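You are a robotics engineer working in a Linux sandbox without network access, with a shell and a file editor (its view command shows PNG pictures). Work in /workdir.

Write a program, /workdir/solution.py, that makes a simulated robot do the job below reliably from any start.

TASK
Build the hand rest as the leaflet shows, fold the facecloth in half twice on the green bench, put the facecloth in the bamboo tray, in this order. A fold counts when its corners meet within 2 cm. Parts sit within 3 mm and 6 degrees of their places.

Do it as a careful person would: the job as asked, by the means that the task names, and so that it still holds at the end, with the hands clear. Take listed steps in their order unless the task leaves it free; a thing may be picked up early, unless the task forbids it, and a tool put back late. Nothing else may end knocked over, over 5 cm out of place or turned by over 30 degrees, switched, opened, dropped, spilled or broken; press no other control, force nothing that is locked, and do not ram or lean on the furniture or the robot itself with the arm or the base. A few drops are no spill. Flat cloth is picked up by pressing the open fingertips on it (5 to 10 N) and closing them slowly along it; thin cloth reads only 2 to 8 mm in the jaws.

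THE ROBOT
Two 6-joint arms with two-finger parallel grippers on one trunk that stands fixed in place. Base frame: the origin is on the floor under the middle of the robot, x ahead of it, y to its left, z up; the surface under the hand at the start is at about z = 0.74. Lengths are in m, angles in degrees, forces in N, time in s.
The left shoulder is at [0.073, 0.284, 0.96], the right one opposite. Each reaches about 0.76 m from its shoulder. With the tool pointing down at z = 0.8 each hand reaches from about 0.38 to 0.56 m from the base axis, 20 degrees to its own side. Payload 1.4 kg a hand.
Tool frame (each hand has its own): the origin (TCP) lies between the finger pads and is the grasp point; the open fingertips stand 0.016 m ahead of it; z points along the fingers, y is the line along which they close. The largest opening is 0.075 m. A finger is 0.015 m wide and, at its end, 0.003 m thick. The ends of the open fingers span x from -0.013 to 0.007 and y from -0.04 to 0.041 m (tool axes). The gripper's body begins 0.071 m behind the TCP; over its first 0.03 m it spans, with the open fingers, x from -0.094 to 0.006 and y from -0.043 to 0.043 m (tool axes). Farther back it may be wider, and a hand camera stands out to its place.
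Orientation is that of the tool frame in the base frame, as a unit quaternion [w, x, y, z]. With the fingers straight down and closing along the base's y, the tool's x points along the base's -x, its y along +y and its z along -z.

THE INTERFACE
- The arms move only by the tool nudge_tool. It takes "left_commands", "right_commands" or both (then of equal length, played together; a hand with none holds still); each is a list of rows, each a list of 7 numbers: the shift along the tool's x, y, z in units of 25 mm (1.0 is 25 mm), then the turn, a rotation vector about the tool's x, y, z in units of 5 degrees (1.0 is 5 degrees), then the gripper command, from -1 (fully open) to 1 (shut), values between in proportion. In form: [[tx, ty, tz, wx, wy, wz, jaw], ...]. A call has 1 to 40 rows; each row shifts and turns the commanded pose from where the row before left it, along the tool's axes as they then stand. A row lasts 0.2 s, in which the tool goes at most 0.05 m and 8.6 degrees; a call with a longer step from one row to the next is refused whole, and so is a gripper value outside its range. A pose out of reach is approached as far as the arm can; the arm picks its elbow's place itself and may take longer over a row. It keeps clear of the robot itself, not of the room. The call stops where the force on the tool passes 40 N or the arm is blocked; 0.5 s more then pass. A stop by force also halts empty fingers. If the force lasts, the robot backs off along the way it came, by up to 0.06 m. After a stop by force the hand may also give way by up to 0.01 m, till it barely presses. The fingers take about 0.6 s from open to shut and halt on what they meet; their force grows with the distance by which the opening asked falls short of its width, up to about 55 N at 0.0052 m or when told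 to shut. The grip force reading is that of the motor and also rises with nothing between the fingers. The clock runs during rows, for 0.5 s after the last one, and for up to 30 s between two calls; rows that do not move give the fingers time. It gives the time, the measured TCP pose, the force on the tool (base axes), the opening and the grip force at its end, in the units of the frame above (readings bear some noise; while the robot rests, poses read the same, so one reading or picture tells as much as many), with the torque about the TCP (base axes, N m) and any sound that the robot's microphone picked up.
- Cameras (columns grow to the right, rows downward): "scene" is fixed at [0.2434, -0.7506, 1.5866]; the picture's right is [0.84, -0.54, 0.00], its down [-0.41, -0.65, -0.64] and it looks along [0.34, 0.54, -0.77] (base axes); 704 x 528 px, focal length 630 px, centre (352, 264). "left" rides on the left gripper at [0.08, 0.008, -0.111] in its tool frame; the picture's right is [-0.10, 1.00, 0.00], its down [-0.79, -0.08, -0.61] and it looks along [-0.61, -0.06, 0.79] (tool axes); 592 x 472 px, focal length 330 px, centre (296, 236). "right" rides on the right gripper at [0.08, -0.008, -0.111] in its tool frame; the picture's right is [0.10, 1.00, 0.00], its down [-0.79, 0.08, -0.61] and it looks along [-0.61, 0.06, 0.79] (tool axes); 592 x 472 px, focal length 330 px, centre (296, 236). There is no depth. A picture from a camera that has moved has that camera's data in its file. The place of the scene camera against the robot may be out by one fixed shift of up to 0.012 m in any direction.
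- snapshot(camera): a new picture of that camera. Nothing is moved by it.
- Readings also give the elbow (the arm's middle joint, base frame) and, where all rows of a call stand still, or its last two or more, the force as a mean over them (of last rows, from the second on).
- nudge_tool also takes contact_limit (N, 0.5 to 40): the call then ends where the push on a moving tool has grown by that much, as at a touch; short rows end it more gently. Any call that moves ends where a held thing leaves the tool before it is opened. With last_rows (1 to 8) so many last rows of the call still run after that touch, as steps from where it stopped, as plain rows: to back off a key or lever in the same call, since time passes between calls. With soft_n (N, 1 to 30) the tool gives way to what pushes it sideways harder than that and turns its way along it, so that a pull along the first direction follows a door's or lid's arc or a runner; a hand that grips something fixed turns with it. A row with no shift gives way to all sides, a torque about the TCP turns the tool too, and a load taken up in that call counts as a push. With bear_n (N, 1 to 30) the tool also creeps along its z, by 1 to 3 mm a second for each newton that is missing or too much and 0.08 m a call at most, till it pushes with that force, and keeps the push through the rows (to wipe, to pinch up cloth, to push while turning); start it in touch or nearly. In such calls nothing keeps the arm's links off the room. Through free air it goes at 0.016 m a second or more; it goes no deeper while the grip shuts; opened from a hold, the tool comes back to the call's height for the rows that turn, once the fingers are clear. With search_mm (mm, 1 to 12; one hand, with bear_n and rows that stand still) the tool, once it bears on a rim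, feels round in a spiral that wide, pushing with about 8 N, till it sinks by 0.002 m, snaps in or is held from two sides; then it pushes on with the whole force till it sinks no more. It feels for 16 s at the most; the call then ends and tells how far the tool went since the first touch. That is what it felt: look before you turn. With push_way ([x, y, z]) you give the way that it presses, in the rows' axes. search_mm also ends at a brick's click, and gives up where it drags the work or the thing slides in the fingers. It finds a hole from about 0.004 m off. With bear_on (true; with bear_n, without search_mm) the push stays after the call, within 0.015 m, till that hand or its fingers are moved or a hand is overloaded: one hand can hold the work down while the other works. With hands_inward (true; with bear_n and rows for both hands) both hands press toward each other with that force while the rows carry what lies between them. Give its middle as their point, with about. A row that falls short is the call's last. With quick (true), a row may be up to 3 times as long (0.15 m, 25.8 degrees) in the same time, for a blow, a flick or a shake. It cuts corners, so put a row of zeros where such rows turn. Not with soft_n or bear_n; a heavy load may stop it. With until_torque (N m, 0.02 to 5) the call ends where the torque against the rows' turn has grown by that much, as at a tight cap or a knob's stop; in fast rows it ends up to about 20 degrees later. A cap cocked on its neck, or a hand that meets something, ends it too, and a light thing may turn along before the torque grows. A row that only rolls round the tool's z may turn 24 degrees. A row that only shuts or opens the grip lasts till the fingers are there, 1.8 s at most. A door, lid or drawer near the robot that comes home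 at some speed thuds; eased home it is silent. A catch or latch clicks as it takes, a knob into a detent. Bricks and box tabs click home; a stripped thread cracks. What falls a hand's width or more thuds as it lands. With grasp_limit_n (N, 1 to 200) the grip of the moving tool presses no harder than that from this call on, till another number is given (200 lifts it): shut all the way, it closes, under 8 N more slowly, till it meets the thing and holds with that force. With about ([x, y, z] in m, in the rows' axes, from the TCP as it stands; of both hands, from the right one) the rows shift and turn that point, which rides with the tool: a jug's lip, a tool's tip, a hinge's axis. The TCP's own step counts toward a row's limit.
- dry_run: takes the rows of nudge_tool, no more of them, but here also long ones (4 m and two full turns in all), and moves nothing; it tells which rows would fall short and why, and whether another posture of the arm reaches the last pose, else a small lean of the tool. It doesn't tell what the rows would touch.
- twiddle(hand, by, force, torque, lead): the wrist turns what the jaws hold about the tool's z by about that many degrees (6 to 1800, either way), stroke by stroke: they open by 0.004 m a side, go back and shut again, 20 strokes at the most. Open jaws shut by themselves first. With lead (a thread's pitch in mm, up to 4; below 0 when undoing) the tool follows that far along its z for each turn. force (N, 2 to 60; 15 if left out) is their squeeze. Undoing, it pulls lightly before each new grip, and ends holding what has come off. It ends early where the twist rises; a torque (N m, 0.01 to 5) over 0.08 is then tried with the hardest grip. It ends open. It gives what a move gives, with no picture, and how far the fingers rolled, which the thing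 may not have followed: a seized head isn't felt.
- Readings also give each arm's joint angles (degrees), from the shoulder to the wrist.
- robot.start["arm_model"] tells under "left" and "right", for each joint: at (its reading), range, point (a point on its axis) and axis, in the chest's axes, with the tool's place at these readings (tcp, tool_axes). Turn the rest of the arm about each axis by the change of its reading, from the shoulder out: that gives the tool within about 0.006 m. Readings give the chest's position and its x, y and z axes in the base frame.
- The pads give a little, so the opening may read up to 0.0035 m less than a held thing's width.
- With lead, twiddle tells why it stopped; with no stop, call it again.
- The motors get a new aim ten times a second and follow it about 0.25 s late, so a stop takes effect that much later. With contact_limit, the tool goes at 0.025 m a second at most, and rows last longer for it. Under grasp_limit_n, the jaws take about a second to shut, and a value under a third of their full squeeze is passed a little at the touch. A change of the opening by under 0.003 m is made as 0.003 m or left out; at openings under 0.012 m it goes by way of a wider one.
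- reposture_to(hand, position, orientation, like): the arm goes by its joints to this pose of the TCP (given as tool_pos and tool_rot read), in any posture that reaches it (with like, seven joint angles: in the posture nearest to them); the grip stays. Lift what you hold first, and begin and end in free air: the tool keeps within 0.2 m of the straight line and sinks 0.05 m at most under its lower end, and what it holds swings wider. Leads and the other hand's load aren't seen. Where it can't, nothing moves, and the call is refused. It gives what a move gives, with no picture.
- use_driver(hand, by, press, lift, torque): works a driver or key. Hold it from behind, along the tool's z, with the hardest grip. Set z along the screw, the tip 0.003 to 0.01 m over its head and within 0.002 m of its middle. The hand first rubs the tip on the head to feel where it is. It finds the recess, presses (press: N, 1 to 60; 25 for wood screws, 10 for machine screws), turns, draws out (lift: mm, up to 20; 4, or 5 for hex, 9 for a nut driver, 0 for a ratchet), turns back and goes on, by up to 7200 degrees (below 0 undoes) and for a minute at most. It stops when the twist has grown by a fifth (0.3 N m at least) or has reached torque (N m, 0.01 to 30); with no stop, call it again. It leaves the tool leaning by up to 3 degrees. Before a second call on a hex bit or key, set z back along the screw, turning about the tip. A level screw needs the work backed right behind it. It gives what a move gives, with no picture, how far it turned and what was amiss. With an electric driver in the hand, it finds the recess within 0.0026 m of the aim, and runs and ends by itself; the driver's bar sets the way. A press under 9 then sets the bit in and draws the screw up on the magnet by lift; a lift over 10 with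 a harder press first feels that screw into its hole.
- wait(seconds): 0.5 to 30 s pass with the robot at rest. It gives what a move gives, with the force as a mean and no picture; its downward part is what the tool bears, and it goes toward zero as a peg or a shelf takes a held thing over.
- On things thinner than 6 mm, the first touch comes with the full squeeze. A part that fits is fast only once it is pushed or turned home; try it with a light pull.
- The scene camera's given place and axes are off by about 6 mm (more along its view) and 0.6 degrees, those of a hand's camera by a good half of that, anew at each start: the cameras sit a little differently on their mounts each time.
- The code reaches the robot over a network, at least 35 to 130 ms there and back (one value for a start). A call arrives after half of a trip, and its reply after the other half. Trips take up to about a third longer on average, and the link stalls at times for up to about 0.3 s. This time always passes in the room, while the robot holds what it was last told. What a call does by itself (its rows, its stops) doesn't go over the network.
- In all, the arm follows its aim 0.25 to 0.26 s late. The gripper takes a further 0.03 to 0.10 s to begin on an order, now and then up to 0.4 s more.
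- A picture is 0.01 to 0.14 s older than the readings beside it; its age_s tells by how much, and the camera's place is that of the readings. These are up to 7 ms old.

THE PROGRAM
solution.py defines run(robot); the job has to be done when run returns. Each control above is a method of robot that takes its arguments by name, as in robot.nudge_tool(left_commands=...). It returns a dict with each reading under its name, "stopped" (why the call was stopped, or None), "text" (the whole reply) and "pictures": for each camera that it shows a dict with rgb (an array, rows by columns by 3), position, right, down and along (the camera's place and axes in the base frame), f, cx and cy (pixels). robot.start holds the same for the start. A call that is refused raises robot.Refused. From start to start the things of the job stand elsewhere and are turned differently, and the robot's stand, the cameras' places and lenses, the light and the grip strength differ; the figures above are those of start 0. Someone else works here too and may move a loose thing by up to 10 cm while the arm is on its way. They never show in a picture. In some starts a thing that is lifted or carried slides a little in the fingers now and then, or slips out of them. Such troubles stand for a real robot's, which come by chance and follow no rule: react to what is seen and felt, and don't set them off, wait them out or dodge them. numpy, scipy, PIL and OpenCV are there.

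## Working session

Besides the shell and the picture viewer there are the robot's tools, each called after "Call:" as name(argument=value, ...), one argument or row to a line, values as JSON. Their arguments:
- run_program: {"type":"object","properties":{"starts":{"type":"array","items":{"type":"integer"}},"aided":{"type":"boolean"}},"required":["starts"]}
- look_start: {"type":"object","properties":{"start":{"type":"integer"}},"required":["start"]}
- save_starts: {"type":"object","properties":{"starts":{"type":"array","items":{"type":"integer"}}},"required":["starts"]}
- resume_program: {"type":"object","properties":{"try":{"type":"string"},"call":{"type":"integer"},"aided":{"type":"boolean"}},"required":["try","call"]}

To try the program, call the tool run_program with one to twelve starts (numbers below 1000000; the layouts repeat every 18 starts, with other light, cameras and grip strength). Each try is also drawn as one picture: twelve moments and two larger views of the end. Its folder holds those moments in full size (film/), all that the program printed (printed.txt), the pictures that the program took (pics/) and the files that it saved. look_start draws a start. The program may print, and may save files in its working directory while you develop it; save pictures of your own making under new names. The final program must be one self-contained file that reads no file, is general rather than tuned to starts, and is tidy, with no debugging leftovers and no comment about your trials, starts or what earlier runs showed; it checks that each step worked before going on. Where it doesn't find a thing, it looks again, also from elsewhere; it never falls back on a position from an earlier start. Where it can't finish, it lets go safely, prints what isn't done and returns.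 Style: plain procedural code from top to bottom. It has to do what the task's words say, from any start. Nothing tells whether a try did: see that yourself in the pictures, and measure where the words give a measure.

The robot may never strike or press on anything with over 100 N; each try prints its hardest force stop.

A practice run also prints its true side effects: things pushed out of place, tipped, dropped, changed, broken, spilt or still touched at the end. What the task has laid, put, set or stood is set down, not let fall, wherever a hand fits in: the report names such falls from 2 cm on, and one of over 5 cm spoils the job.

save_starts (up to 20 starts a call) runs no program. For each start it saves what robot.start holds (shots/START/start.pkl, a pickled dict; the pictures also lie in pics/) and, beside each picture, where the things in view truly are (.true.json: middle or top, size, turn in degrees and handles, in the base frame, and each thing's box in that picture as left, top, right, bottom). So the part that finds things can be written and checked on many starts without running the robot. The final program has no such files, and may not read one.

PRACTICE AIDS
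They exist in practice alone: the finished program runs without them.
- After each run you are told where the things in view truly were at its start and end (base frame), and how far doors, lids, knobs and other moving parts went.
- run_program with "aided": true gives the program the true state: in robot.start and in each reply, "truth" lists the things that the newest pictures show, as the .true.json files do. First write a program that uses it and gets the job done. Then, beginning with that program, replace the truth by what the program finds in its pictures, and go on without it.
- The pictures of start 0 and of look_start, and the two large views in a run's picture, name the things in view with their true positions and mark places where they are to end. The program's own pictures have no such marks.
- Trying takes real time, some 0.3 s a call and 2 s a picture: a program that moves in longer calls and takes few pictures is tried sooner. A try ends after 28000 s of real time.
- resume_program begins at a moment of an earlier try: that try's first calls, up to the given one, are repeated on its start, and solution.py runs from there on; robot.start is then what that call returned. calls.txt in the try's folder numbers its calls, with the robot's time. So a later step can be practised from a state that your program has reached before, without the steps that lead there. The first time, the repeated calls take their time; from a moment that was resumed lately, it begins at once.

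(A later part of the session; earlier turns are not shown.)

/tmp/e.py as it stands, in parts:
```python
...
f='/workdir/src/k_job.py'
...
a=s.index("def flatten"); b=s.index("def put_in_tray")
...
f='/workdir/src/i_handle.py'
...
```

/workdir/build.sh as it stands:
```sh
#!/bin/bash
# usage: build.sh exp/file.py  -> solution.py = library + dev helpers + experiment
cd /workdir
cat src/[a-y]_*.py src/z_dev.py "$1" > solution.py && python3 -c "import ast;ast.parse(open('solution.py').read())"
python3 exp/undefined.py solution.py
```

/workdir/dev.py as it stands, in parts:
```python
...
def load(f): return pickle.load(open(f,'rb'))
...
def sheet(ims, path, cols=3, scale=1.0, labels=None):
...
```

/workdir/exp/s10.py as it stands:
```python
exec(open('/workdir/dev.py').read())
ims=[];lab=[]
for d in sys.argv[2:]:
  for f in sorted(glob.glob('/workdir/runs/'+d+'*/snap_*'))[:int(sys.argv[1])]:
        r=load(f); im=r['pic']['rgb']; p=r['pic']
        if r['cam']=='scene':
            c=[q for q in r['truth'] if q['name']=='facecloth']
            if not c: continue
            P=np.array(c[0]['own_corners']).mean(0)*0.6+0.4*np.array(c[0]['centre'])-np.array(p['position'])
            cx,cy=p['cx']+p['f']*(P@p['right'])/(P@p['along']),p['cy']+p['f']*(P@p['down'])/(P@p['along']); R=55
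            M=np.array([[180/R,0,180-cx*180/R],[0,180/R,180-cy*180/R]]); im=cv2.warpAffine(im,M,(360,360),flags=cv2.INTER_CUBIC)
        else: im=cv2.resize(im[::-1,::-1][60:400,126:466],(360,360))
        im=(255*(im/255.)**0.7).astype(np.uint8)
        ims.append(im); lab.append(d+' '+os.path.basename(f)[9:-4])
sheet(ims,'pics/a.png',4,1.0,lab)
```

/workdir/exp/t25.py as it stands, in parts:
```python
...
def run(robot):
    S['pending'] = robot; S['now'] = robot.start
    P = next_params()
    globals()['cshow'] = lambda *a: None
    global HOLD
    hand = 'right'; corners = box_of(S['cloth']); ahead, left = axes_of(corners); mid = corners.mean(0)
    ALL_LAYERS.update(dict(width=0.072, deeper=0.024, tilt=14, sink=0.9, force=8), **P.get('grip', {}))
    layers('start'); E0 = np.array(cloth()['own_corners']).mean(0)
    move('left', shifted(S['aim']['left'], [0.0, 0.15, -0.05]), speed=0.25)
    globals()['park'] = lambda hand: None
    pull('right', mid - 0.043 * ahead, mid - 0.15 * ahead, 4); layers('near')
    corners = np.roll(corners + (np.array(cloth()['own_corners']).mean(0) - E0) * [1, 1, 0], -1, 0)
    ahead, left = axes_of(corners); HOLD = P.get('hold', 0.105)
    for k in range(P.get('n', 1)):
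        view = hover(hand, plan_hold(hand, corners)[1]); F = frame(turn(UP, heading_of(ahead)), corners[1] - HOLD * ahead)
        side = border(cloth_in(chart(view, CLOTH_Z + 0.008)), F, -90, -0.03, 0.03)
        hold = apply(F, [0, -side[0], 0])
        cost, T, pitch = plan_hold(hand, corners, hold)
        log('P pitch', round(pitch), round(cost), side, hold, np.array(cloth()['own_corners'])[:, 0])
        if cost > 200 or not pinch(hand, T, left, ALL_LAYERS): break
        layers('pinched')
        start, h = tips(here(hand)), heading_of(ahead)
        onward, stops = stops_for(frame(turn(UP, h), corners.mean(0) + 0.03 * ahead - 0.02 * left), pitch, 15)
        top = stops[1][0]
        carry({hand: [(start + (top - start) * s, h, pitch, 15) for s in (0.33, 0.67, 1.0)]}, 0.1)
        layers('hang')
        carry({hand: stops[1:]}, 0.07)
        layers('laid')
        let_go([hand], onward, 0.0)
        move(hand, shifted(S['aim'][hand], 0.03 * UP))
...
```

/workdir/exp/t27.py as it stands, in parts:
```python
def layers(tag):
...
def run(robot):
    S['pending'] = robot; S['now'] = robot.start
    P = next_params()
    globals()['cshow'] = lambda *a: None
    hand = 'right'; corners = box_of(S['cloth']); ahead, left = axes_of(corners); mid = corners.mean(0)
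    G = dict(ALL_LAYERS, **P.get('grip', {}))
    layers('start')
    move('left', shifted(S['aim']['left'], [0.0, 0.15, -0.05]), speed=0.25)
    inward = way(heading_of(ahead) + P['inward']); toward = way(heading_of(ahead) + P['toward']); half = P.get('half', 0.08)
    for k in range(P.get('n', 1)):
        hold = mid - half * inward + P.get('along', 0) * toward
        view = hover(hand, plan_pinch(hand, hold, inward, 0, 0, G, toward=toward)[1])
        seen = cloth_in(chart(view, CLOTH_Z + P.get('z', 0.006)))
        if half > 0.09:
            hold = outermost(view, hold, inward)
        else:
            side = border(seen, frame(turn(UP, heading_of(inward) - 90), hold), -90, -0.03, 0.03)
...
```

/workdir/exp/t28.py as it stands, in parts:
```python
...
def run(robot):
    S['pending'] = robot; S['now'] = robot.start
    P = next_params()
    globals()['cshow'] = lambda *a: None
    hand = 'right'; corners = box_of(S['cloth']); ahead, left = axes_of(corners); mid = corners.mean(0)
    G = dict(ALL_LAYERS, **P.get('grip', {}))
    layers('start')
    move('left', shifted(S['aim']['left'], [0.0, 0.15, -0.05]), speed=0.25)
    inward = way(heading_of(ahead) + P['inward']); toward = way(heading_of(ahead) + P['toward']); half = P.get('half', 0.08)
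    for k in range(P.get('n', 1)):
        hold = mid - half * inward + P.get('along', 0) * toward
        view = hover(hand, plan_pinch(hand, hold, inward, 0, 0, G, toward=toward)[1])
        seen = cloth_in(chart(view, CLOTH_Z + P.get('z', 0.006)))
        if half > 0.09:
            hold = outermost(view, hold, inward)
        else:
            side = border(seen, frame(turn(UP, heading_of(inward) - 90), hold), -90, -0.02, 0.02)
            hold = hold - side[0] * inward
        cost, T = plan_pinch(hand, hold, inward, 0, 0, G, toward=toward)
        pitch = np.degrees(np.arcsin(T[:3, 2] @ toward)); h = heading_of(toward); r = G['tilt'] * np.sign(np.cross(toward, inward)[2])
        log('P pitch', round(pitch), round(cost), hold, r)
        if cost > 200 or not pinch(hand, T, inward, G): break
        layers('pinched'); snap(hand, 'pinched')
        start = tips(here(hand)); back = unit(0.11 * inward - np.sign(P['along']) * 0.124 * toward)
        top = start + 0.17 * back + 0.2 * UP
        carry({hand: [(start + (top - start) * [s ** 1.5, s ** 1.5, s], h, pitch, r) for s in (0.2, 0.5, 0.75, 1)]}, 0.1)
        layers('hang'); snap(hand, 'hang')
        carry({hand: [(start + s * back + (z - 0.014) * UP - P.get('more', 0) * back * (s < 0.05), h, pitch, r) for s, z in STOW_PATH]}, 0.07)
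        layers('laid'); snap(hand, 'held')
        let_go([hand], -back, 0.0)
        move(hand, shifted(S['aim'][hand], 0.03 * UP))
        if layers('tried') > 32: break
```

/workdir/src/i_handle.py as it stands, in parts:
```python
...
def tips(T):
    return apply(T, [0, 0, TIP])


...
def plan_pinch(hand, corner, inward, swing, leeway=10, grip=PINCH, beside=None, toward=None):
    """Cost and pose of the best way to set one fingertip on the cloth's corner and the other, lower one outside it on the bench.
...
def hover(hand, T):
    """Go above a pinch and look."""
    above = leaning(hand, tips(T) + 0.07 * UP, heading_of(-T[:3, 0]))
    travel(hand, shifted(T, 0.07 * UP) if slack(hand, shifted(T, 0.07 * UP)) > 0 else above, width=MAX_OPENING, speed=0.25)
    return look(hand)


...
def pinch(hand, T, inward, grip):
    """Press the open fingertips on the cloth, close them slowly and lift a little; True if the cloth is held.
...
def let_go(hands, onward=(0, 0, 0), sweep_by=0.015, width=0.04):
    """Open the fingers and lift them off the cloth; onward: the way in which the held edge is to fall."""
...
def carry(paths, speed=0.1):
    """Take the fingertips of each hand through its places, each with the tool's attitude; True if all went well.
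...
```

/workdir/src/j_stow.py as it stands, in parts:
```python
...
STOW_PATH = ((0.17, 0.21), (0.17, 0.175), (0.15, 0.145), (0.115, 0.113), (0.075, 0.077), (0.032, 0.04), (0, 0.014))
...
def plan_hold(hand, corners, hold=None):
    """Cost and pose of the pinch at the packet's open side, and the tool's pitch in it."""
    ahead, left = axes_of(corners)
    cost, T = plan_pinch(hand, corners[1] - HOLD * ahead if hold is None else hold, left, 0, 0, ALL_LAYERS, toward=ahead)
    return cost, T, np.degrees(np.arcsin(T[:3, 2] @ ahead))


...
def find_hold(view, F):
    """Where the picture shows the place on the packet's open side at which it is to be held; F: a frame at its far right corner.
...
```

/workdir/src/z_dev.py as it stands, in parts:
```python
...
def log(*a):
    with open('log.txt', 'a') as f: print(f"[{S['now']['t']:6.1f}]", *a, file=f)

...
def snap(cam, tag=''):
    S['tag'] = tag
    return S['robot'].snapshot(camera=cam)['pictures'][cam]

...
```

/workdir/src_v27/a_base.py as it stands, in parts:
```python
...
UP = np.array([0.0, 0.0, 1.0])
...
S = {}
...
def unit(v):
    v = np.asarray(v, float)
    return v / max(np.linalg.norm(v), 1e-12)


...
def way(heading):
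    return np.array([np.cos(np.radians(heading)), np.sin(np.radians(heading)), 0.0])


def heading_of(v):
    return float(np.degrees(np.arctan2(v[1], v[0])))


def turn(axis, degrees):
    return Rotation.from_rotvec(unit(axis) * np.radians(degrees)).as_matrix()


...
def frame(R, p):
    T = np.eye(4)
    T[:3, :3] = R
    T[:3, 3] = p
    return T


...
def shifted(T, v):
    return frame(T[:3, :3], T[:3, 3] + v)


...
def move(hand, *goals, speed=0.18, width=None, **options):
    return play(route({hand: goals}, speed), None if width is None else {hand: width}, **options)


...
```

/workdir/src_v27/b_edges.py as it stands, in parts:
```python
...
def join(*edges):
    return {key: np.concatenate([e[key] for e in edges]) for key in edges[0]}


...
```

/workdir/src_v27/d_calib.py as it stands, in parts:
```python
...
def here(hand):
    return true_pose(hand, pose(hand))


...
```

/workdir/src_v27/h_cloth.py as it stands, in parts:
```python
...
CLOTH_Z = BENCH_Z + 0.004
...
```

View /workdir/pics/a.png

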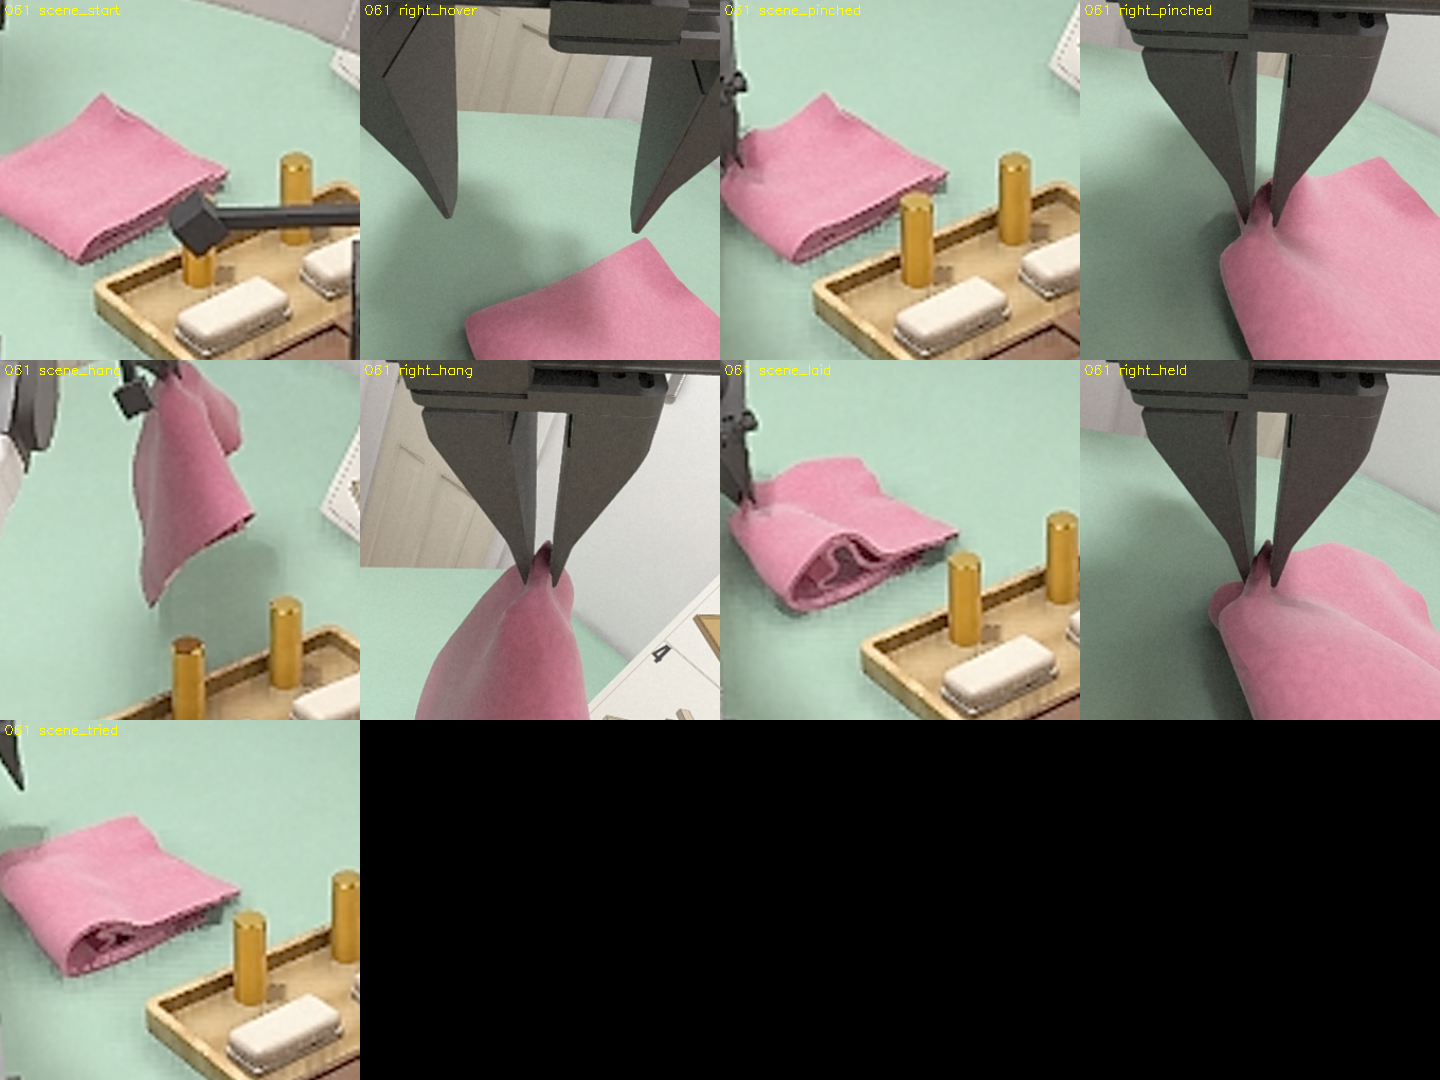

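```bash
cd /workdir && cat > exp/s12.py <<'E'
import re,glob,sys,numpy as np
for d in sorted(sum([glob.glob(f'/workdir/runs/{r}_start*') for r in sys.argv[1].split(',')],[])):
    prev=None; out=[]; extra=''
    for l in open(d+'/log.txt'):
        m=re.match(r'\[ *([\d.]+)\] TRUTH (\w+) open (\S+) top \S+ (\[\[.*?\]\])',l)
        if ' shut ' in l: extra=l.split()[-1]
        if not m: continue
        E=np.array(eval(m[4]),float)
        if m[2]=='folded' and np.ptp(E[:,:2],axis=0).max()<60:
            o=np.argsort(E[:,2]); o=o if abs(o[0]-o[2])==2 else o[[0,1,3,2]]
            prev=o; out=['%s'%' '.join('(%3d %3d)'%tuple(e[:2]) for e in (E[o]-E[o[0]])[1:])+' s%d'%np.linalg.norm((E-np.roll(E,1,0))[:,:2],axis=1).max()]
        if m[2]=='stowed' and prev is not None:
            out.append('-> o%s %s'%(extra,' '.join('(%3d %3d)'%tuple(e[:2]) for e in (E[prev]-E[prev[0]])[1:]))+' s%d'%np.linalg.norm((E-np.roll(E,1,0))[:,:2],axis=1).max())
    if len(out)>1: print(d.split('/')[-1].replace('_start',' '),' '.join(out[:3]))
E
python3 exp/s12.py 031,032,034,035,036,037,038,039,040,041,042 | cut -c1-170; sed -n '/def take_packet\|def stow(/,/^def stowing/p' src_v21/j_stow.py | head -40
```

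```text
031 0 ( -6  -8) (-27  22) (-23  -4) s36 -> o0.004 (-36 -186) (-31 -124) (-53 -183) s190
031 13 ( -6  14) (-14  -6) (  1   8) s21 -> o0.0072 (-18   9) (  7 -30) (  3   5) s46
031 3 (  0  -3) (-23   4) (-25  -7) s25 -> o0.0072 (  3  -7) (-18 -15) (-18 -25) s30
031 5 (  8   6) (  0  22) (-12  10) s17 -> o0.004 (  8   6) (  0  22) (-12  10) s17
031 7 (  6   4) ( 11  22) ( -6  12) s19 -> o0.0076 ( -2  12) ( -5  15) ( -1   3) s12
031 8 (  5   7) (  7  42) ( -9  22) s35 -> o0.0035 (  3  20) ( 89 125) (121  14) s135
031 9 (  1   7) ( -6  16) (-19   0) s20 -> o0.0084 (  4   5) (  0   3) ( -1 -13) s16
034 0 ( -2  -2) ( -5   8) (-25  -8) s26 -> o0.007 ( -1   1) ( -1   2) (-20 -15) s25 -> o0.0084 (  2   1) ( -1   5) (-17 -17) s27
034 12 (  4 -16) (-22 -35) (  7   4) s41 -> o0.007 ( -9 -18) (-152 -22) (-131 -28) s153 -> o0.0039 (-19  -7) (-151 -17) (-131 -23) s151
034 19 (  3   0) ( 21   8) ( -4  -5) s28 -> o0.0074 (  3   3) ( 10   9) (-12  -6) s26 -> o0.0081 (  5   1) ( 12   9) ( -4 -10) s24
034 22 (  1  -3) (-21 -21) (-30 -24) s38 -> o0.0076 (  3   2) (-14 -27) (-28 -32) s42 -> o0.007 (  3  -3) (191   0) (174  -6) s188
034 3 (  1   2) (  5  -5) (-11 -16) s19 -> o0.0024 (  1   2) (  5  -5) (-11 -16) s19 -> o0.0024 (  1   2) (  5  -5) (-11 -16) s19
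034 33 ( 31  56) ( 32  54) (-19  -2) s76 -> o0.0024 ( 36  56) ( 37  55) (-20  -3) s81 -> o0.0024 ( 36  56) ( 37  55) (-20  -3) s81
034 8 (  6   2) ( 10   7) (-12 -14) s30 -> o0.007 (  6   7) ( 15   9) ( -4 -10) s26 -> o0.0084 ( 15   7) ( 16   7) ( -5 -12) s28
035 36 (-35  30) (  7  40) ( -6  44) s46 -> o0.007 ( 22 -105) ( 30 -60) ( 45 -86) s107
035 40 (-31   8) (-12   0) (-12  17) s32 -> o0.0077 (-106 -74) (-85 -88) (-84 -67) s129
035 41 ( 21  29) ( 20  18) ( 21  -4) s35 -> o0.0025 ( 22  29) ( 17  11) ( 19  -9) s36 -> o0.0065 (142   2) ( 14  -5) ( 13 -29) s142
036 57 (-45  -4) (-19  20) (-36  -1) s36 -> o0.0024 (-46 -14) (-19   6) (-42  -6) s42 -> o0.0024 (-46 -14) (-19   6) (-42  -6) s42
036 60 (  8   5) (  9 -13) (-11 -10) s20 -> o0.007 (  8   5) (  9 -13) (-11 -10) s20 -> o0.007 (  8   5) (  9 -13) (-11 -10) s20
036 62 (-47 -13) (-55 -35) (-26 -13) s48 -> o0.0074 (-47 -13) (-55 -35) (-26 -13) s48 -> o0.0074 (-47 -13) (-55 -35) (-26 -13) s48
036 68 (-41 -22) (-14   1) (-31 -13) s35 -> o0.0067 (-42 -27) ( -9  -7) (-30 -19) s38 -> o0.0039 (-43 -32) (-12 -13) (-32 -23) s39
036 70 (  8   4) (-35  -1) (-45  -4) s45 -> o0.007 (  8   4) (-35  -1) (-45  -4) s45 -> o0.007 (  8   4) (-35  -1) (-45  -4) s45
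040 130 ( 10   3) ( 13  17) ( -1  11) s15 -> o0.0088 ( 18 -42) ( 32 -45) ( 14 -40) s45
040 133 ( 14   6) ( 14   4) (  7   0) s15 -> o0.0083 (124  -8) (128   3) (136   2) s136
040 135 (  8   4) (  9  11) (  0  11) s11 -> o0.0084 ( 12  12) ( 19  20) ( 15  13) s19
040 136 ( 23   5) ( 19  19) ( 14   8) s23 -> o0.0088 (120 -70) (121 -60) (120 -73) s140
040 141 ( 33  18) ( 22  15) (  6   1) s31 -> o0.0069 (104 -42) (105 -61) ( 10  18) s121
041 144 ( 12  12) (  8 -11) ( -4  -9) s23 -> o0.0144 (150  37) (147   8) (140   7) s154 -> o0.0085 (128  20) (181 -168) (219 -160) s271
041 145 (  5   1) ( 17   1) ( 10   0) s12 -> o0.0123 (  2   7) ( 18  14) ( 19 -22) s36 -> o0.0123 (  2   7) ( 18  14) ( 19 -22) s36
041 147 ( 11  11) (  0  -1) ( -7 -13) s16 -> o0.0018 (-27  39) ( 32  10) ( 31 -15) s65
041 148 (  6  -2) (  9  10) (-12   1) s22 -> o0.0076 ( 35 -33) ( 64 -43) ( 41 -69) s80
041 150 ( 10   5) (  7  12) ( -4   4) s13 -> o0.0075 (-10   5) (  6  41) ( 15  19) s39
041 151 ( 11   1) ( 12   6) ( -7   4) s19 -> o0.008 (  6  15) (  6  16) (  6 -12) s28
041 152 ( 13   4) ( 10  11) ( -5   7) s15 -> o0.007 ( -1  11) ( 34 142) ( 59 176) s185
041 157 (  9   4) (  4   2) ( -8  -6) s14 -> o0.0087 ( 14 -20) ( 13 -22) (  0 -21) s24
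041 158 ( 14   0) (  7   0) ( -8   0) s15 -> o0.0059 ( 13  -2) (152   6) (144  -4) s144
041 160 ( 10   2) ( 10   8) ( -5   2) s16 -> o0.0028 (167  10) (162  13) (150 -15) s167
def stow(hand, cloth):
    """Pinch all four layers where the cloth's corners meet, lift it, take it over and lay it out in the well;
    gives where it then lies."""
    corners = box_of(cloth)
    ahead, left = axes_of(corners)
    inward = unit(left + ahead)
    if seize(hand, corners[0], inward, (0, 0), 30, GRIPS[4]) is None:
        return cloth["middle"]
    cshow('pinched'); snap('right', 'held')  #dev
    onward, stops = plan_stow(hand, wrap(heading_of(inward) - facing(hand)))
    start, end, base = tips(here(hand)), stops[0][0], S["arm"][hand]["base"]
    top = start + 0.06 * inward
    top = top - max(0, np.linalg.norm((top - base)[:2]) - 0.48) * unit((top - base) * [1, 1, 0]) + 0.225 * UP
    over_rest = beyond(np.linspace(top, end, 20), *rest_box()).min() < 0.07
    twists = wrap(facing(hand) - heading_of(top - base)), wrap(stops[0][1] - heading_of(end - base))
    path = [(start + (top - start) * s, facing(hand)) for s in (0.25, 0.5, 0.75, 1.0)]
    for s in np.linspace(0, 1, 7):
        p = top + s * (end - top)
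        p[2] = BENCH_Z + 0.32 if over_rest else p[2]
        path.append((p, heading_of(p - base) + twists[0] + s * (twists[1] - twists[0]), 0, s * stops[0][3]))
    carry({hand: path}, 0.1)
    log('  lifted', opening(hand), over_rest); cshow('hang')  #dev
    carry({hand: stops}, 0.07)
    log('  laid', opening(hand), mm(tips(here(hand)) - stops[-1][0])); cshow('laid'); snap('right', 'held')  #dev
    let_go([hand], onward, 0.0, 0.05)
    return well()[:3, 3]
```

```bash
cd /workdir && python3 - <<'E'
s=open('exp/t28.py').read()
s=s.replace("        top = start + 0.17 * back + 0.2 * UP","        end = start + np.array([-0.01, 0.04, 0]) * (1 - k); mid = mid + end - start - 0.012 * back\n        top = end + 0.17 * back + 0.2 * UP")
s=s.replace("[(start + s * back + (z - 0.014)","[(end + s * back + (z - 0.014)").replace("[0.0, 0.15, -0.05]","[0.0, 0.27, -0.03]")
s=s.replace("(s < 0.05), h, pitch, r)","(s < 0.05), h, pitch, P.get('roll', r))")
open('exp/t28.py','w').write(s)
E
./build.sh exp/t28.py | tail -1 | cut -c1-200
cat > exp/queue.txt <<'E'
src='042_start176', inward=0, toward=90, along=0.045
src='042_start176', inward=0, toward=90, along=-0.045
E
```

```text
(no output)
```

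Call:
resume_program(
  try="042_start176",
  call=184,
  aided=true,
)

```text
start 176: the program ran to its end; ended at 353 s after 31 calls; force stops 0; side effects: none; picture: runs/062_start176/film.png
truly, at the start (base frame, m): walnut bridge middle [0.494, -0.233, 0.756], turned 174.0 degrees; brass leg middle [0.559, -0.098, 0.782], turned -7.0 degrees; brass leg middle [0.47, -0.088, 0.782], turned -7.0 degrees; wrist cushion middle [0.559, -0.163, 0.759], turned 171.0 degrees; wrist cushion middle [0.446, -0.15, 0.759], turned 175.0 degrees; facecloth middle [0.527, 0.176, 0.755], its own corners [[0.461, 0.195, 0.743], [0.442, 0.087, 0.752], [0.649, 0.195, 0.743], [0.52, 0.343, 0.745]], 48% lying open; green bench top [0.627, -0.003, 0.74], turned -90.0 degrees; bamboo tray top [0.5, -0.177, 0.747], turned 173.0 degrees; bamboo tray middle [0.497, -0.208, 0.751], turned 173.0 degrees
truly, at the end (base frame, m): walnut bridge middle [0.494, -0.233, 0.756], turned 174.0 degrees; brass leg middle [0.559, -0.098, 0.782], turned -7.0 degrees; brass leg middle [0.47, -0.088, 0.782], turned -7.0 degrees; wrist cushion middle [0.559, -0.163, 0.759], turned 171.0 degrees; wrist cushion middle [0.446, -0.15, 0.759], turned 175.0 degrees; facecloth middle [0.494, 0.094, 0.753], its own corners [[0.532, 0.019, 0.761], [0.56, 0.016, 0.754], [0.552, 0.014, 0.749], [0.536, 0.004, 0.743]], 28% lying open; green bench top [0.627, -0.003, 0.74], turned -90.0 degrees; bamboo tray top [0.5, -0.177, 0.747], turned 173.0 degrees; bamboo tray middle [0.497, -0.208, 0.751], turned 173.0 degrees
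```

Call:
resume_program(
  try="042_start176",
  call=184,
  aided=true,
)

```text
start 176: the program ran to its end; ended at 352 s after 30 calls; force stops 0; side effects: none; picture: runs/063_start176/film.png
truly, at the start (base frame, m): walnut bridge middle [0.494, -0.233, 0.756], turned 174.0 degrees; brass leg middle [0.559, -0.098, 0.782], turned -7.0 degrees; brass leg middle [0.47, -0.088, 0.782], turned -7.0 degrees; wrist cushion middle [0.559, -0.163, 0.759], turned 171.0 degrees; wrist cushion middle [0.446, -0.15, 0.759], turned 175.0 degrees; facecloth middle [0.527, 0.176, 0.755], its own corners [[0.461, 0.195, 0.743], [0.442, 0.087, 0.752], [0.649, 0.195, 0.743], [0.52, 0.343, 0.745]], 48% lying open; green bench top [0.627, -0.003, 0.74], turned -90.0 degrees; bamboo tray top [0.5, -0.177, 0.747], turned 173.0 degrees; bamboo tray middle [0.497, -0.208, 0.751], turned 173.0 degrees
truly, at the end (base frame, m): walnut bridge middle [0.494, -0.233, 0.756], turned 174.0 degrees; brass leg middle [0.559, -0.098, 0.782], turned -7.0 degrees; brass leg middle [0.47, -0.088, 0.782], turned -7.0 degrees; wrist cushion middle [0.559, -0.163, 0.759], turned 171.0 degrees; wrist cushion middle [0.446, -0.15, 0.759], turned 175.0 degrees; facecloth middle [0.5, 0.11, 0.752], its own corners [[0.556, 0.029, 0.749], [0.583, 0.045, 0.75], [0.583, 0.073, 0.749], [0.571, 0.074, 0.743]], 30% lying open; green bench top [0.627, -0.003, 0.74], turned -90.0 degrees; bamboo tray top [0.5, -0.177, 0.747], turned 173.0 degrees; bamboo tray middle [0.497, -0.208, 0.751], turned 173.0 degrees; hand rest leaflet middle [0.812, -0.156, 0.873], turned -104.0 degrees
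```

```bash
cd /workdir && grep -hE "\] (L |P |PARAMS)|cut short" runs/06[23]_start176/log.txt; rm -f pics/a.png; python3 - <<'E'
s=open('exp/s10.py').read().replace("        r=load(f);","        if 'start' in f[-14:] or 'hover' in f or ('right' in f and 'held' not in f): continue\n        r=load(f);").replace("sheet(ims,'pics/a.png',4,1.0,lab)","sheet(ims,'pics/a.png',5,0.7,lab)")
open('exp/s13.py','w').write(s)
E
python3 exp/s13.py 12 062 063
```

```text
[ 312.1] PARAMS src='042_start176', inward=0, toward=90, along=0.045
[ 312.1] L start    (  0   0   3) ( 14   4   9) ( 13   0  14) ( -5  -1  20) sides 18 [567.  -4.] o75.1
[ 314.0]   cut short: ['joint 4 at its end (1 is at the shoulder']
[ 319.9] P pitch 15 16 [0.41   0.1112 0.744 ] -16.0
[ 338.7] L pinched  (  0   0   3) ( 14   4   9) ( 13  -1  14) ( -6  -2  20) sides 19 [564.  -4.] o8.5
[ 342.6] L hang     (  0   0  57) ( 21   1  57) ( 33 -10  59) ( 29 -21  92) sides 35 [526. -24.] o8.1
[ 347.7] L laid     (  0   0   3) ( 16  10   9) ( 24  13  15) ( -4  15  21) sides 28 [536.   4.] o8.1
[ 352.6] L tried    (  0   0   3) ( 16  10   9) ( 24  12  14) ( -4  15  21) sides 28 [536.   4.] o40.3
[ 312.1] PARAMS src='042_start176', inward=0, toward=90, along=-0.045
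[ 312.1] L start    (  0   0   3) ( 14   4   9) ( 13   0  14) ( -5  -1  20) sides 18 [567.  -4.] o75.1
[ 313.9]   cut short: ['joint 4 at its end (1 is at the shoulder']
[ 319.5] P pitch 0 1 [0.4084 0.0212 0.744 ] -16.0
[ 333.4]   cut short: stopped in row 2 (right hand): the held thing left the tool; the commanded pose is now the
[ 337.8] L pinched  (  0   0   3) ( 13   4   9) ( 11  -2  14) (-12  -7  19) sides 23 [574.   2.] o7.8
[ 341.7] L hang     (  0   0  72) (  5   4  81) ( 17  -2  98) ( 30   2 132) sides 30 [593. 149.] o7.4
[ 346.6] L laid     (  0   0   3) ( 13  -1   9) ( 11 -30  11) (-17 -44  11) sides 47 [572.  80.] o7.0
[ 351.5] L tried    (  0   0   3) ( 12  -1   9) ( 12 -29  10) (-15 -45   9) sides 47 [571.  74.] o39.6
```

```bash
cd /workdir && python3 - <<'E'
s=open('exp/t27.py').read()
a=s.index("    inward = way(heading_of(ahead) + P")
s=s[:a].replace("[0.0, 0.15, -0.05]","[0.05, 0.2, -0.03]")+'''    global HOLD
    HOLD = P.get('hold', 0.036); swing = P.get('swing', 0); inward = way(heading_of(left) + swing); toward = way(heading_of(ahead) + swing)
    hold = find_hold(hover(hand, plan_hold(hand, corners)[1]), frame(turn(UP, heading_of(ahead)), corners[1]))
    cost, T = plan_pinch(hand, hold, inward, 0, 0, G, toward=toward)
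    pitch = np.degrees(np.arcsin(T[:3, 2] @ toward)); h = heading_of(toward); r = 15
    log('P pitch', round(pitch), round(cost), hold, r)
    if cost > 200 or not pinch(hand, T, inward, G): return
    layers('pinched'); snap(hand, 'pinched')
    start = tips(here(hand)); back = unit(corners[3] - start * [1, 1, 0] - CLOTH_Z * UP); end = start + np.array([-0.01, 0.01, 0])
    top = end + 0.17 * back + 0.2 * UP
    carry({hand: [(start + (top - start) * [s ** 1.5, s ** 1.5, s], h, pitch, r) for s in (0.2, 0.5, 0.75, 1)]}, 0.1)
    layers('hang')
    carry({hand: [(end + s * back + (z - 0.014) * UP, h, pitch, r) for s, z in STOW_PATH]}, 0.07)
    layers('laid'); snap(hand, 'held')
    let_go([hand], -back, 0.0)
    move(hand, shifted(S['aim'][hand], 0.03 * UP))
    layers('tried')
'''
open('exp/t30.py','w').write(s)
E
./build.sh exp/t30.py | tail -1 | cut -c1-200
cat > exp/queue.txt <<'E'
src='042_start176', swing=35, hold=0.022, grip=dict(width=0.068, deeper=0.023, tilt=13, force=8)
E
```

```text
(no output)
```

Call:
resume_program(
  try="042_start176",
  call=184,
  aided=true,
)

```text
start 176: the program ran to its end; ended at 353 s after 30 calls; force stops 0; side effects: none; picture: runs/064_start176/film.png
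truly, at the start (base frame, m): walnut bridge middle [0.494, -0.233, 0.756], turned 174.0 degrees; brass leg middle [0.559, -0.098, 0.782], turned -7.0 degrees; brass leg middle [0.47, -0.088, 0.782], turned -7.0 degrees; wrist cushion middle [0.559, -0.163, 0.759], turned 171.0 degrees; wrist cushion middle [0.446, -0.15, 0.759], turned 175.0 degrees; facecloth middle [0.527, 0.176, 0.755], its own corners [[0.461, 0.195, 0.743], [0.442, 0.087, 0.752], [0.649, 0.195, 0.743], [0.52, 0.343, 0.745]], 48% lying open; green bench top [0.627, -0.003, 0.74], turned -90.0 degrees; bamboo tray top [0.5, -0.177, 0.747], turned 173.0 degrees; bamboo tray middle [0.497, -0.208, 0.751], turned 173.0 degrees
truly, at the end (base frame, m): walnut bridge middle [0.494, -0.233, 0.756], turned 174.0 degrees; brass leg middle [0.559, -0.098, 0.782], turned -7.0 degrees; brass leg middle [0.47, -0.088, 0.782], turned -7.0 degrees; wrist cushion middle [0.559, -0.163, 0.759], turned 171.0 degrees; wrist cushion middle [0.446, -0.15, 0.759], turned 175.0 degrees; facecloth middle [0.483, 0.076, 0.752], its own corners [[0.561, 0.029, 0.758], [0.573, 0.037, 0.747], [0.57, 0.045, 0.745], [0.555, 0.034, 0.743]], 27% lying open; green bench top [0.627, -0.003, 0.74], turned -90.0 degrees; bamboo tray top [0.5, -0.177, 0.747], turned 173.0 degrees; bamboo tray middle [0.497, -0.208, 0.751], turned 173.0 degrees; hand rest leaflet middle [0.812, -0.156, 0.873], turned -104.0 degrees
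```

```bash
cd /workdir && grep -hE "\] (L |P |PARAMS)|cut short|stage" runs/064_start176/log.txt; rm -f pics/a.png; sed -i "s/'pics\/a.png',4,1.0/'pics\/a.png',4,0.75/" exp/s10.py; python3 exp/s10.py 12 064
```

```text
[ 312.1] PARAMS src='042_start176', swing=35, hold=0.022, grip=dict(width=0.068, deeper=0.023, tilt=13, force=8)
[ 312.1] L start    (  0   0   3) ( 14   4   9) ( 13   0  14) ( -5  -1  20) sides 18 [567.  -4.] o75.1
[ 314.4]   cut short: ['joint 4 at its end (1 is at the shoulder']
[ 319.4] P pitch 25 80 [0.543  0.0025 0.744 ] 15
[ 328.6]    stage 60 [ 1.2 -1.5 -1.7] [-0.5, -1.0, 8.0] 0.0607 14.3
[ 329.6]    stage 52 [ 2.4 -2.3 -3.8] [-0.7, -3.6, 8.8] 0.0518 14.3
[ 330.7]    stage 44 [ 1.6 -0.4 -5. ] [-1.9, -4.3, 10.7] 0.044 14.7
[ 331.7]    stage 37 [ 1.   3.1 -5.1] [-1.1, -5.3, 11.0] 0.0363 15.4
[ 332.7]    stage 29 [ 1.   4.3 -5.3] [1.3, -2.3, 10.6] 0.0281 15.3
[ 333.6]    stage 21 [ 0.4  4.2 -5.2] [-0.2, -1.9, 10.2] 0.0204 16.0
[ 334.6]    stage 13 [ 0.2  3.2 -5.8] [0.0, -1.2, 9.9] 0.0141 16.1
[ 338.1] L pinched  (  0   0  12) ( 15  -2  24) ( 12   4  27) (  3  -7  55) sides 15 [542.  39.] o8.1
[ 342.5] L hang     (  0   0 202) ( 14  -2 215) ( 10   4 218) (  1  -9 245) sides 15 [413. 165.] o8.1
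[ 347.8] L laid     (  0   0  17) ( 16  -1  29) ( 12   5  31) (  4  -7  59) sides 16 [532.  55.] o8.1
[ 352.6] L tried    (  0   0   3) ( 15  11   5) ( 18   3   7) (  6  -5  18) sides 18 [555.  34.] o40.0
```

View /workdir/pics/a.png

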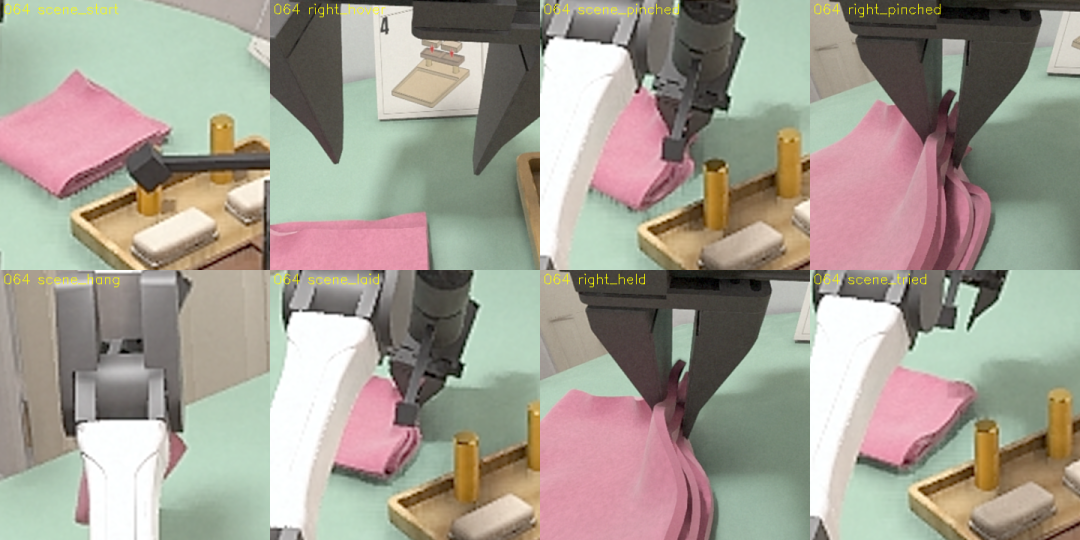

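```bash
cd /workdir && cat src/h_cloth.py src/f_reach.py
```

```text
# ---------------------------------------------------------------- seeing the cloth and the free bench

CLOTH_Z = BENCH_Z + 0.004
MAP_LOW, MAP_HIGH, MAP_STEP = np.array([-0.05, -0.55]), np.array([0.95, 0.95]), 0.0025
UNSEEN, OTHER, GREEN, PINK = range(4)


def colours(view):
    """Each pixel's class: the bench's green, the cloth's pink or something else."""
    red, yellow, _ = np.moveaxis(tints(view["smooth"]), -1, 0)
    full = view["smooth"] > 258
    green = (red < -0.05) & (yellow - red > np.where(full[..., 1], 0.05, 0.21))
    pink = np.minimum(red, red - 1.6 * yellow) > np.where(full[..., 0], 0.02, 0.14)
    classes = np.select([pink, green], [PINK, GREEN], OTHER).astype(np.uint8)
    paint_boxes(classes, view, part_boxes(), OTHER)
    return classes * view["free"]


def chart(view, z=CLOTH_Z):
    """The picture's classes laid out on the bench."""
    _, pixels, seen = top_view(view, z, MAP_LOW, MAP_HIGH, MAP_STEP)
    return sample(colours(view), pixels, nearest=True) * seen


def scene_chart():
    """A chart by the fixed camera, of which only the bench and the cloth count, since the arms hide much from it."""
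    classes = chart(view_of(S["robot"].snapshot(camera="scene")["pictures"]["scene"]))
    return classes * (classes > OTHER)


def cells(points):
    """The chart's column and row for places on the bench."""
    return ((np.asarray(points)[..., :2] - MAP_LOW) / MAP_STEP)[..., ::-1]


def places(columns_rows, z=CLOTH_Z):
    xy = MAP_LOW + MAP_STEP * np.asarray(columns_rows, float)[..., ::-1]
    return np.concatenate([xy, np.full_like(xy[..., :1], z)], -1)


def disc(radius):
    return cv2.getStructuringElement(cv2.MORPH_ELLIPSE, (2 * int(round(radius / MAP_STEP)) + 1,) * 2)


def cloth_in(classes):
    """The cloth in a chart: its cells, outline, area and middle, and the places where it runs out of sight."""
    pink = cv2.morphologyEx((classes == PINK).astype(np.uint8), cv2.MORPH_CLOSE, disc(0.0025))
    contours = cv2.findContours(pink, cv2.RETR_EXTERNAL, cv2.CHAIN_APPROX_NONE)[0]
    contour = max(contours, key=cv2.contourArea, default=None)
    if contour is None or cv2.contourArea(contour) * MAP_STEP ** 2 < 0.003:
        return None
    mask = cv2.drawContours(np.zeros_like(pink), [contour], 0, 1, -1)
    outline = places(contour[:, 0])
    hidden = sample(cv2.dilate((classes == UNSEEN).astype(np.uint8), disc(0.005)), contour[:, 0], nearest=True) > 0
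    return dict(mask=mask, outline=outline, area=mask.sum() * MAP_STEP ** 2, hidden=outline[hidden], plain=~hidden,
                middle=places(np.argwhere(mask).mean(0)[::-1]))


def lookout(hand, target, avoid=None):
    """A high pose from which the camera sees the bench round target as steeply and as freely as may be."""
    base, options = S["arm"][hand]["base"], []
    for swing in range(-90, 91, 30):
        for pitch in range(-30, 31, 10):
            for roll in range(-30, 31, 10):
                R = down_pose([0, 0, 0], heading_of(target - base) + swing, pitch, roll)
                ray = apply(R @ S["mount"][hand], unit([0, -0.27, 1])) - (R @ S["mount"][hand])[:3, 3]
                for distance in (0.55, 0.48):
                    T = shifted(R, target - distance * ray - (R @ S["mount"][hand])[:3, 3])
                    cost = np.degrees(np.arccos(-ray[2])) + 150 * (0.55 - distance) + 0.05 * abs(swing)
                    cost += 20 * max(0, 6 - slack(hand, T)) + 500 * max(0, 0.2 - T[0, 3])
                    if avoid is not None:
                        cost += max(0, 60 - np.degrees(np.linalg.norm(offset(avoid, T)[3:])))
                    options.append((cost, T))
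    return min(options, key=lambda option: option[0])[1]


def meet_tray(hand):
    """Calibrate the second hand on the tray, as far as it gets a good view of it."""
    for T in (vantage(hand, tray()[:3, 3], 0.40), lookout(hand, tray()[:3, 3]), vantage(hand, tray()[:3, 3], 0.46, 25)):
        travel(hand, T, width=MAX_OPENING, speed=0.25)
        view = look(hand)
        fit = see_tray(view, part_boxes(), need=0.8, tries=80)
        log('meet', hand, round(fit['share'], 2), fit['count'])  #dev
        note_bench(chart(view))
        if fit["good"]:
            return note_bamboo(view)


def nearest_hand(p):
    return min(HANDS, key=lambda hand: np.linalg.norm(p - S["arm"][hand]["base"]))


def survey(target=None):
    """Look from above, and elsewhere if need be, till the whole cloth is seen; gives the cloth."""
    spots = [np.array([x, y, CLOTH_Z]) for x, y in ((0.45, 0.2), (0.3, 0.55), (0.45, -0.15), (0.6, 0.45), (0.3, -0.5))]
    classes, T, cloth, hand, asked = None, None, None, None, False
    for k in range(7):
        if target is None:
            guess = None if asked else cloth_in(scene_chart())
            target, classes, asked = guess["middle"] if guess else spots[k % len(spots)], None, True
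        if classes is None and (hand is None or hand != nearest_hand(target)):
            hand = nearest_hand(target)
            park(other(hand))
        T = lookout(hand, target, T)
        travel(hand, T, width=MAX_OPENING, speed=0.25)
        early = cloth_in(chart(look(hand)))  #dev
        take(S["robot"].wait(seconds=0.5))
        view = look(hand)
        late = cloth_in(chart(view)); early and late and np.linalg.norm(early['middle'] - late['middle']) > 0.005 and log('  SWAY', mm(late['middle'] - early['middle']))  #dev
        see_tray(view, part_boxes(), need=0.8)
        new = chart(view)
        note_bench(new)
        if np.median(view["rgb"].max(2)[view["free"] > 0]) > 240:
            note_bench(scene_chart())
        cloth = cloth_in(new)
        classes = new if classes is None or (cloth and not len(cloth["hidden"])) else np.where(classes == UNSEEN, new, classes)
        cloth = cloth_in(classes)
        log('  survey', hand, cloth and (round(float(cloth['area']), 4), len(cloth['hidden']), cloth['middle'][:2]))  #dev
        if cloth and len(cloth["hidden"]) < 4:
            break
        target = cloth and (cloth["middle"] + cloth["hidden"].mean(0)) / 2
    if not cloth:
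        raise Unfinished("the facecloth was not found")
    S["cloth"] = cloth
    return cloth


def note_bench(classes):
    """Add a chart to what is known of the bench, and find what stands on it besides the tray."""
    S["bench"] = np.maximum(S["bench"], np.minimum(classes, GREEN))
    free = cv2.morphologyEx((S["bench"] == GREEN).astype(np.uint8), cv2.MORPH_CLOSE, disc(0.008))
    S["free"] = cv2.morphologyEx(free, cv2.MORPH_OPEN, disc(0.012))
    rest = np.zeros_like(free)
    if S["free"].any():
        cv2.fillConvexPoly(rest, cv2.convexHull(cv2.findNonZero(S["free"])), 1)
    S["free"] = cv2.morphologyEx(S["free"] | rest & (S["bench"] == UNSEEN), cv2.MORPH_CLOSE, disc(0.008))
    corners = apply(tray(), ring(np.add(TRAY_SIZE[:2], 0.09), 0.02, 0)[0])
    cv2.fillConvexPoly(rest, np.round(cells(corners)).astype(np.int32), 0)
    rest[:int(cells([0.3, 0])[1])] = 0
    rest = cv2.morphologyEx(rest * (S["bench"] == OTHER) * (1 - free), cv2.MORPH_OPEN, disc(0.015))
    S["distance"] = cv2.distanceTransform(1 - rest, cv2.DIST_L2, 3) * MAP_STEP


def border(cloth, F, heading, first, last):
    """The straight border of the cloth toward a heading in the frame F, between two places along it:
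    how far out it passes F's origin and by how many degrees it is turned; None if too little of it is seen."""
    outline = apply(inverse(F @ frame(turn(UP, heading), 0)), cloth["outline"])
    slices = [np.flatnonzero(np.abs(outline[:, 1] - y) < 0.002) for y in np.arange(first, last, 0.005)]
    edge = np.array([outline[k] for k in (ks[outline[ks, 0].argmax()] for ks in slices if len(ks)) if cloth["plain"][k]])
    if len(edge) < 6:
        return None
    slope, out = theilslopes(edge[:, 0], edge[:, 1], method="joint")[:2]
    return out, -np.degrees(np.arctan(slope))


# ---------------------------------------------------------------- moving among things

def box_points(low, high, step):
    grid = np.stack(np.meshgrid(*[np.linspace(a, b, int((b - a) / step) + 2) for a, b in zip(low, high)]), -1).reshape(-1, 3)
    return grid[(np.isclose(grid, low) | np.isclose(grid, high)).any(1)]


FINGER_POINTS = np.vstack([FINGER_OUT[:1], FINGER_IN[:2], walk(FINGER_OUT, 0.008)[0], walk(FINGER_IN, 0.008)[0]])
BODY_POINTS = np.vstack([box_points((-0.094, -0.055, -0.10), (0.008, 0.055, -0.071), 0.022),
                         box_points((-0.08, -0.036, -0.21), (-0.008, 0.036, -0.13), 0.04),
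                         box_points((0.03, -0.025, -0.135), (0.10, 0.025, -0.095), 0.03)])


def gripper_points(width):
    finger = FINGER_POINTS + [0, width / 2, 0]
    return np.vstack([finger, finger * [1, -1, 1], BODY_POINTS])


OPEN_GRIPPER = gripper_points(MAX_OPENING)


def slack(hand, T, width=MAX_OPENING):
    """Degrees left to the nearest joint stop; a nearly straight arm and the robot's own stand count as stops."""
    arm, (q, stretch), points = S["arm"][hand], joints(hand, T), apply(T, gripper_points(width))
    q = q - np.degrees(S["x"][ARM[hand]][JOINTS]) * [arm["sign"], 1, 1, 1, arm["sign"], arm["sign"]]
    stand = np.maximum(np.maximum(points[:, 0] - 0.167, points[:, 2] - 0.877), np.abs(points[:, 1]) - 0.425).min()
    column = np.linalg.norm(points[:, :2] - arm["base"][:2], axis=1).min() - 0.078
    elbow = 150 + 16 * ramp(T[2, 3], 0.9, 0.84) - q[2]
    return min((q - arm["range"][:, 0]).min(), (arm["range"][:, 1] - q).min(), elbow, 1000 * min(stretch - 0.008, stand, column))


def within_reach(hand, T):
    """T, with the tool leaning outward as little as the arm needs to get there."""
    axis = way(heading_of(T[:3, 3] - S["arm"][hand]["base"]) - 90)
    options = [frame(turn(axis, lean) @ T[:3, :3], T[:3, 3]) for lean in range(0, 43, 3)]
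    return max(options, key=lambda P: min(slack(hand, P), 3.0))


def rest_box():
    """The room that the finished hand rest takes up."""
    return tray() @ frame(np.eye(3), REST_BOX[0]), REST_BOX[1]


def obstacles(but=None):
    if not S["bamboo"]:
        return []
    parts = [rest_box()] if len(S["built"]) == len(SEATS) else part_boxes(but)
    return parts + [(tray() @ frame(np.eye(3), middle), size) for middle, size in TRAY_BOXES]


def gap_to(points, B, size):
    gap = np.abs((points - B[:3, 3]) @ B[:3, :3]) - np.array(size) / 2
    return (np.linalg.norm(np.maximum(gap, 0), axis=1) + np.minimum(gap.max(1), 0)).min()


def clearance(points, boxes):
    """The least distance from these points to the boxes and the bench."""
    return min([points[:, 2].min() - BENCH_Z] + [gap_to(points, *box) for box in boxes])


def go(hand, *goals, **options):
    """Straight legs to true poses."""
    return move(hand, *[reading_for(hand, goal) for goal in goals], **options)


def travel(hand, goal, load=None, width=None, speed=0.2, but=None):
    """Rise as little as is needed to clear everything, swing over, and come down to goal."""
    boxes, points = obstacles(but), gripper_points(max(S["jaw"][hand], opening(hand), width or 0))
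    if S["cloth"]:
        boxes.append((frame(np.eye(3), S["cloth"]["middle"]), (0.36, 0.36, 0.07)))
    points = points if load is None else np.vstack([points, load])
    for _ in range(3):
        start, sag = here(hand), max((S["aim"][hand] - pose(hand))[2, 3], 0)
        for height in np.arange(min(start[2, 3], goal[2, 3]), 1.2, 0.01):
            A, B = (within_reach(hand, shifted(T, UP * (height - T[2, 3]))) if height > T[2, 3] else T for T in (start, goal))
            path = sweep(hand, A, B)
            checks = [blend(P, Q, s) for P, Q in zip([A] + path, path) for s in (0, 0.5, 1)]
            if all(clearance(apply(T, points), boxes) > 0.014 + sag for T in checks):
                break
        A, B = reading_for(hand, A), reading_for(hand, B)
        if height > start[2, 3] and width and start[2, 3] < BENCH_Z + 0.06:
            move(hand, A, speed=speed)
        reply = move(hand, *[A][:int(height > start[2, 3])], *sweep(hand, A, B), speed=speed, width=width)
        if not (reply["short"] or reply["stopped"]) or np.linalg.norm(pose(hand)[:3, 3] - B[:3, 3]) < 0.02:
            return go(hand, goal, speed=speed) if height > goal[2, 3] else reply
    return reply


def correct(hand, goal):
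    """Add what the soft arm still lacks of goal to its command."""
    miss = offset(pose(hand), reading_for(hand, goal))
    return move(hand, S["aim"][hand] @ nudge(miss), speed=0.06)


def settle(hand, goal, within=0.0012, tries=3):
    for _ in range(tries):
        miss = offset(here(hand), goal)
        if np.linalg.norm(miss[:3]) + 0.04 * np.linalg.norm(miss[3:]) < within or correct(hand, goal)["stopped"]:
            break


def ease_off(hand):
    """Take the push off what the hand bears on: a stop on touch sets its command to where it is."""
    for _ in range(3):
        if move(hand, shifted(S["aim"][hand], -0.008 * UP), speed=0.02, contact_limit=0.5)["stopped"]:
            break


def rise(hand, height, speed=0.08):
    """Lift straight up by at least about this much."""
    top = pose(hand)[2, 3] + height
    for _ in range(4):
        if pose(hand)[2, 3] < top - 0.006:
            reply = move(hand, shifted(S["aim"][hand], (top - pose(hand)[2, 3]) * UP), speed=speed)
            if reply["stopped"] or reply["short"]:
                break


def vantage(hand, target, distance, swing=0.0):
    """A pose from which the hand's camera sees target above the fingers, or as near to one as the arm gets."""
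    base, options = S["arm"][hand]["base"], []
    for more in np.arange(0, 0.3, 0.03):
        for pitch in range(-20, 45, 5):
            T = down_pose([0, 0, 0], heading_of(target - base) + swing, pitch)
            T = shifted(T, target - apply(T @ S["mount"][hand], (distance + more) * unit([0, -0.27, 1])))
            room = min(slack(hand, T) - 8, 500 * (np.linalg.norm((T[:3, 3] - base)[:2]) - 0.16), 500 * (T[0, 3] - 0.16))
            options.append((abs(pitch) + 300 * more - 20 * min(room, 0), T))
    return min(options, key=lambda option: option[0])[1]


def parking(hand):
    base = S["arm"][hand]["base"]
    heading = 45 * np.sign(base[1])
    return down_pose(base * [1, 1, 0] + 0.24 * way(heading) + 0.97 * UP, heading)


def park(hand):
    if np.linalg.norm(here(hand)[:3, 3] - parking(hand)[:3, 3]) > 0.04:
        travel(hand, parking(hand), width=MAX_OPENING, speed=0.25)


def other(hand):
    return HANDS[1 - HANDS.index(hand)]
```

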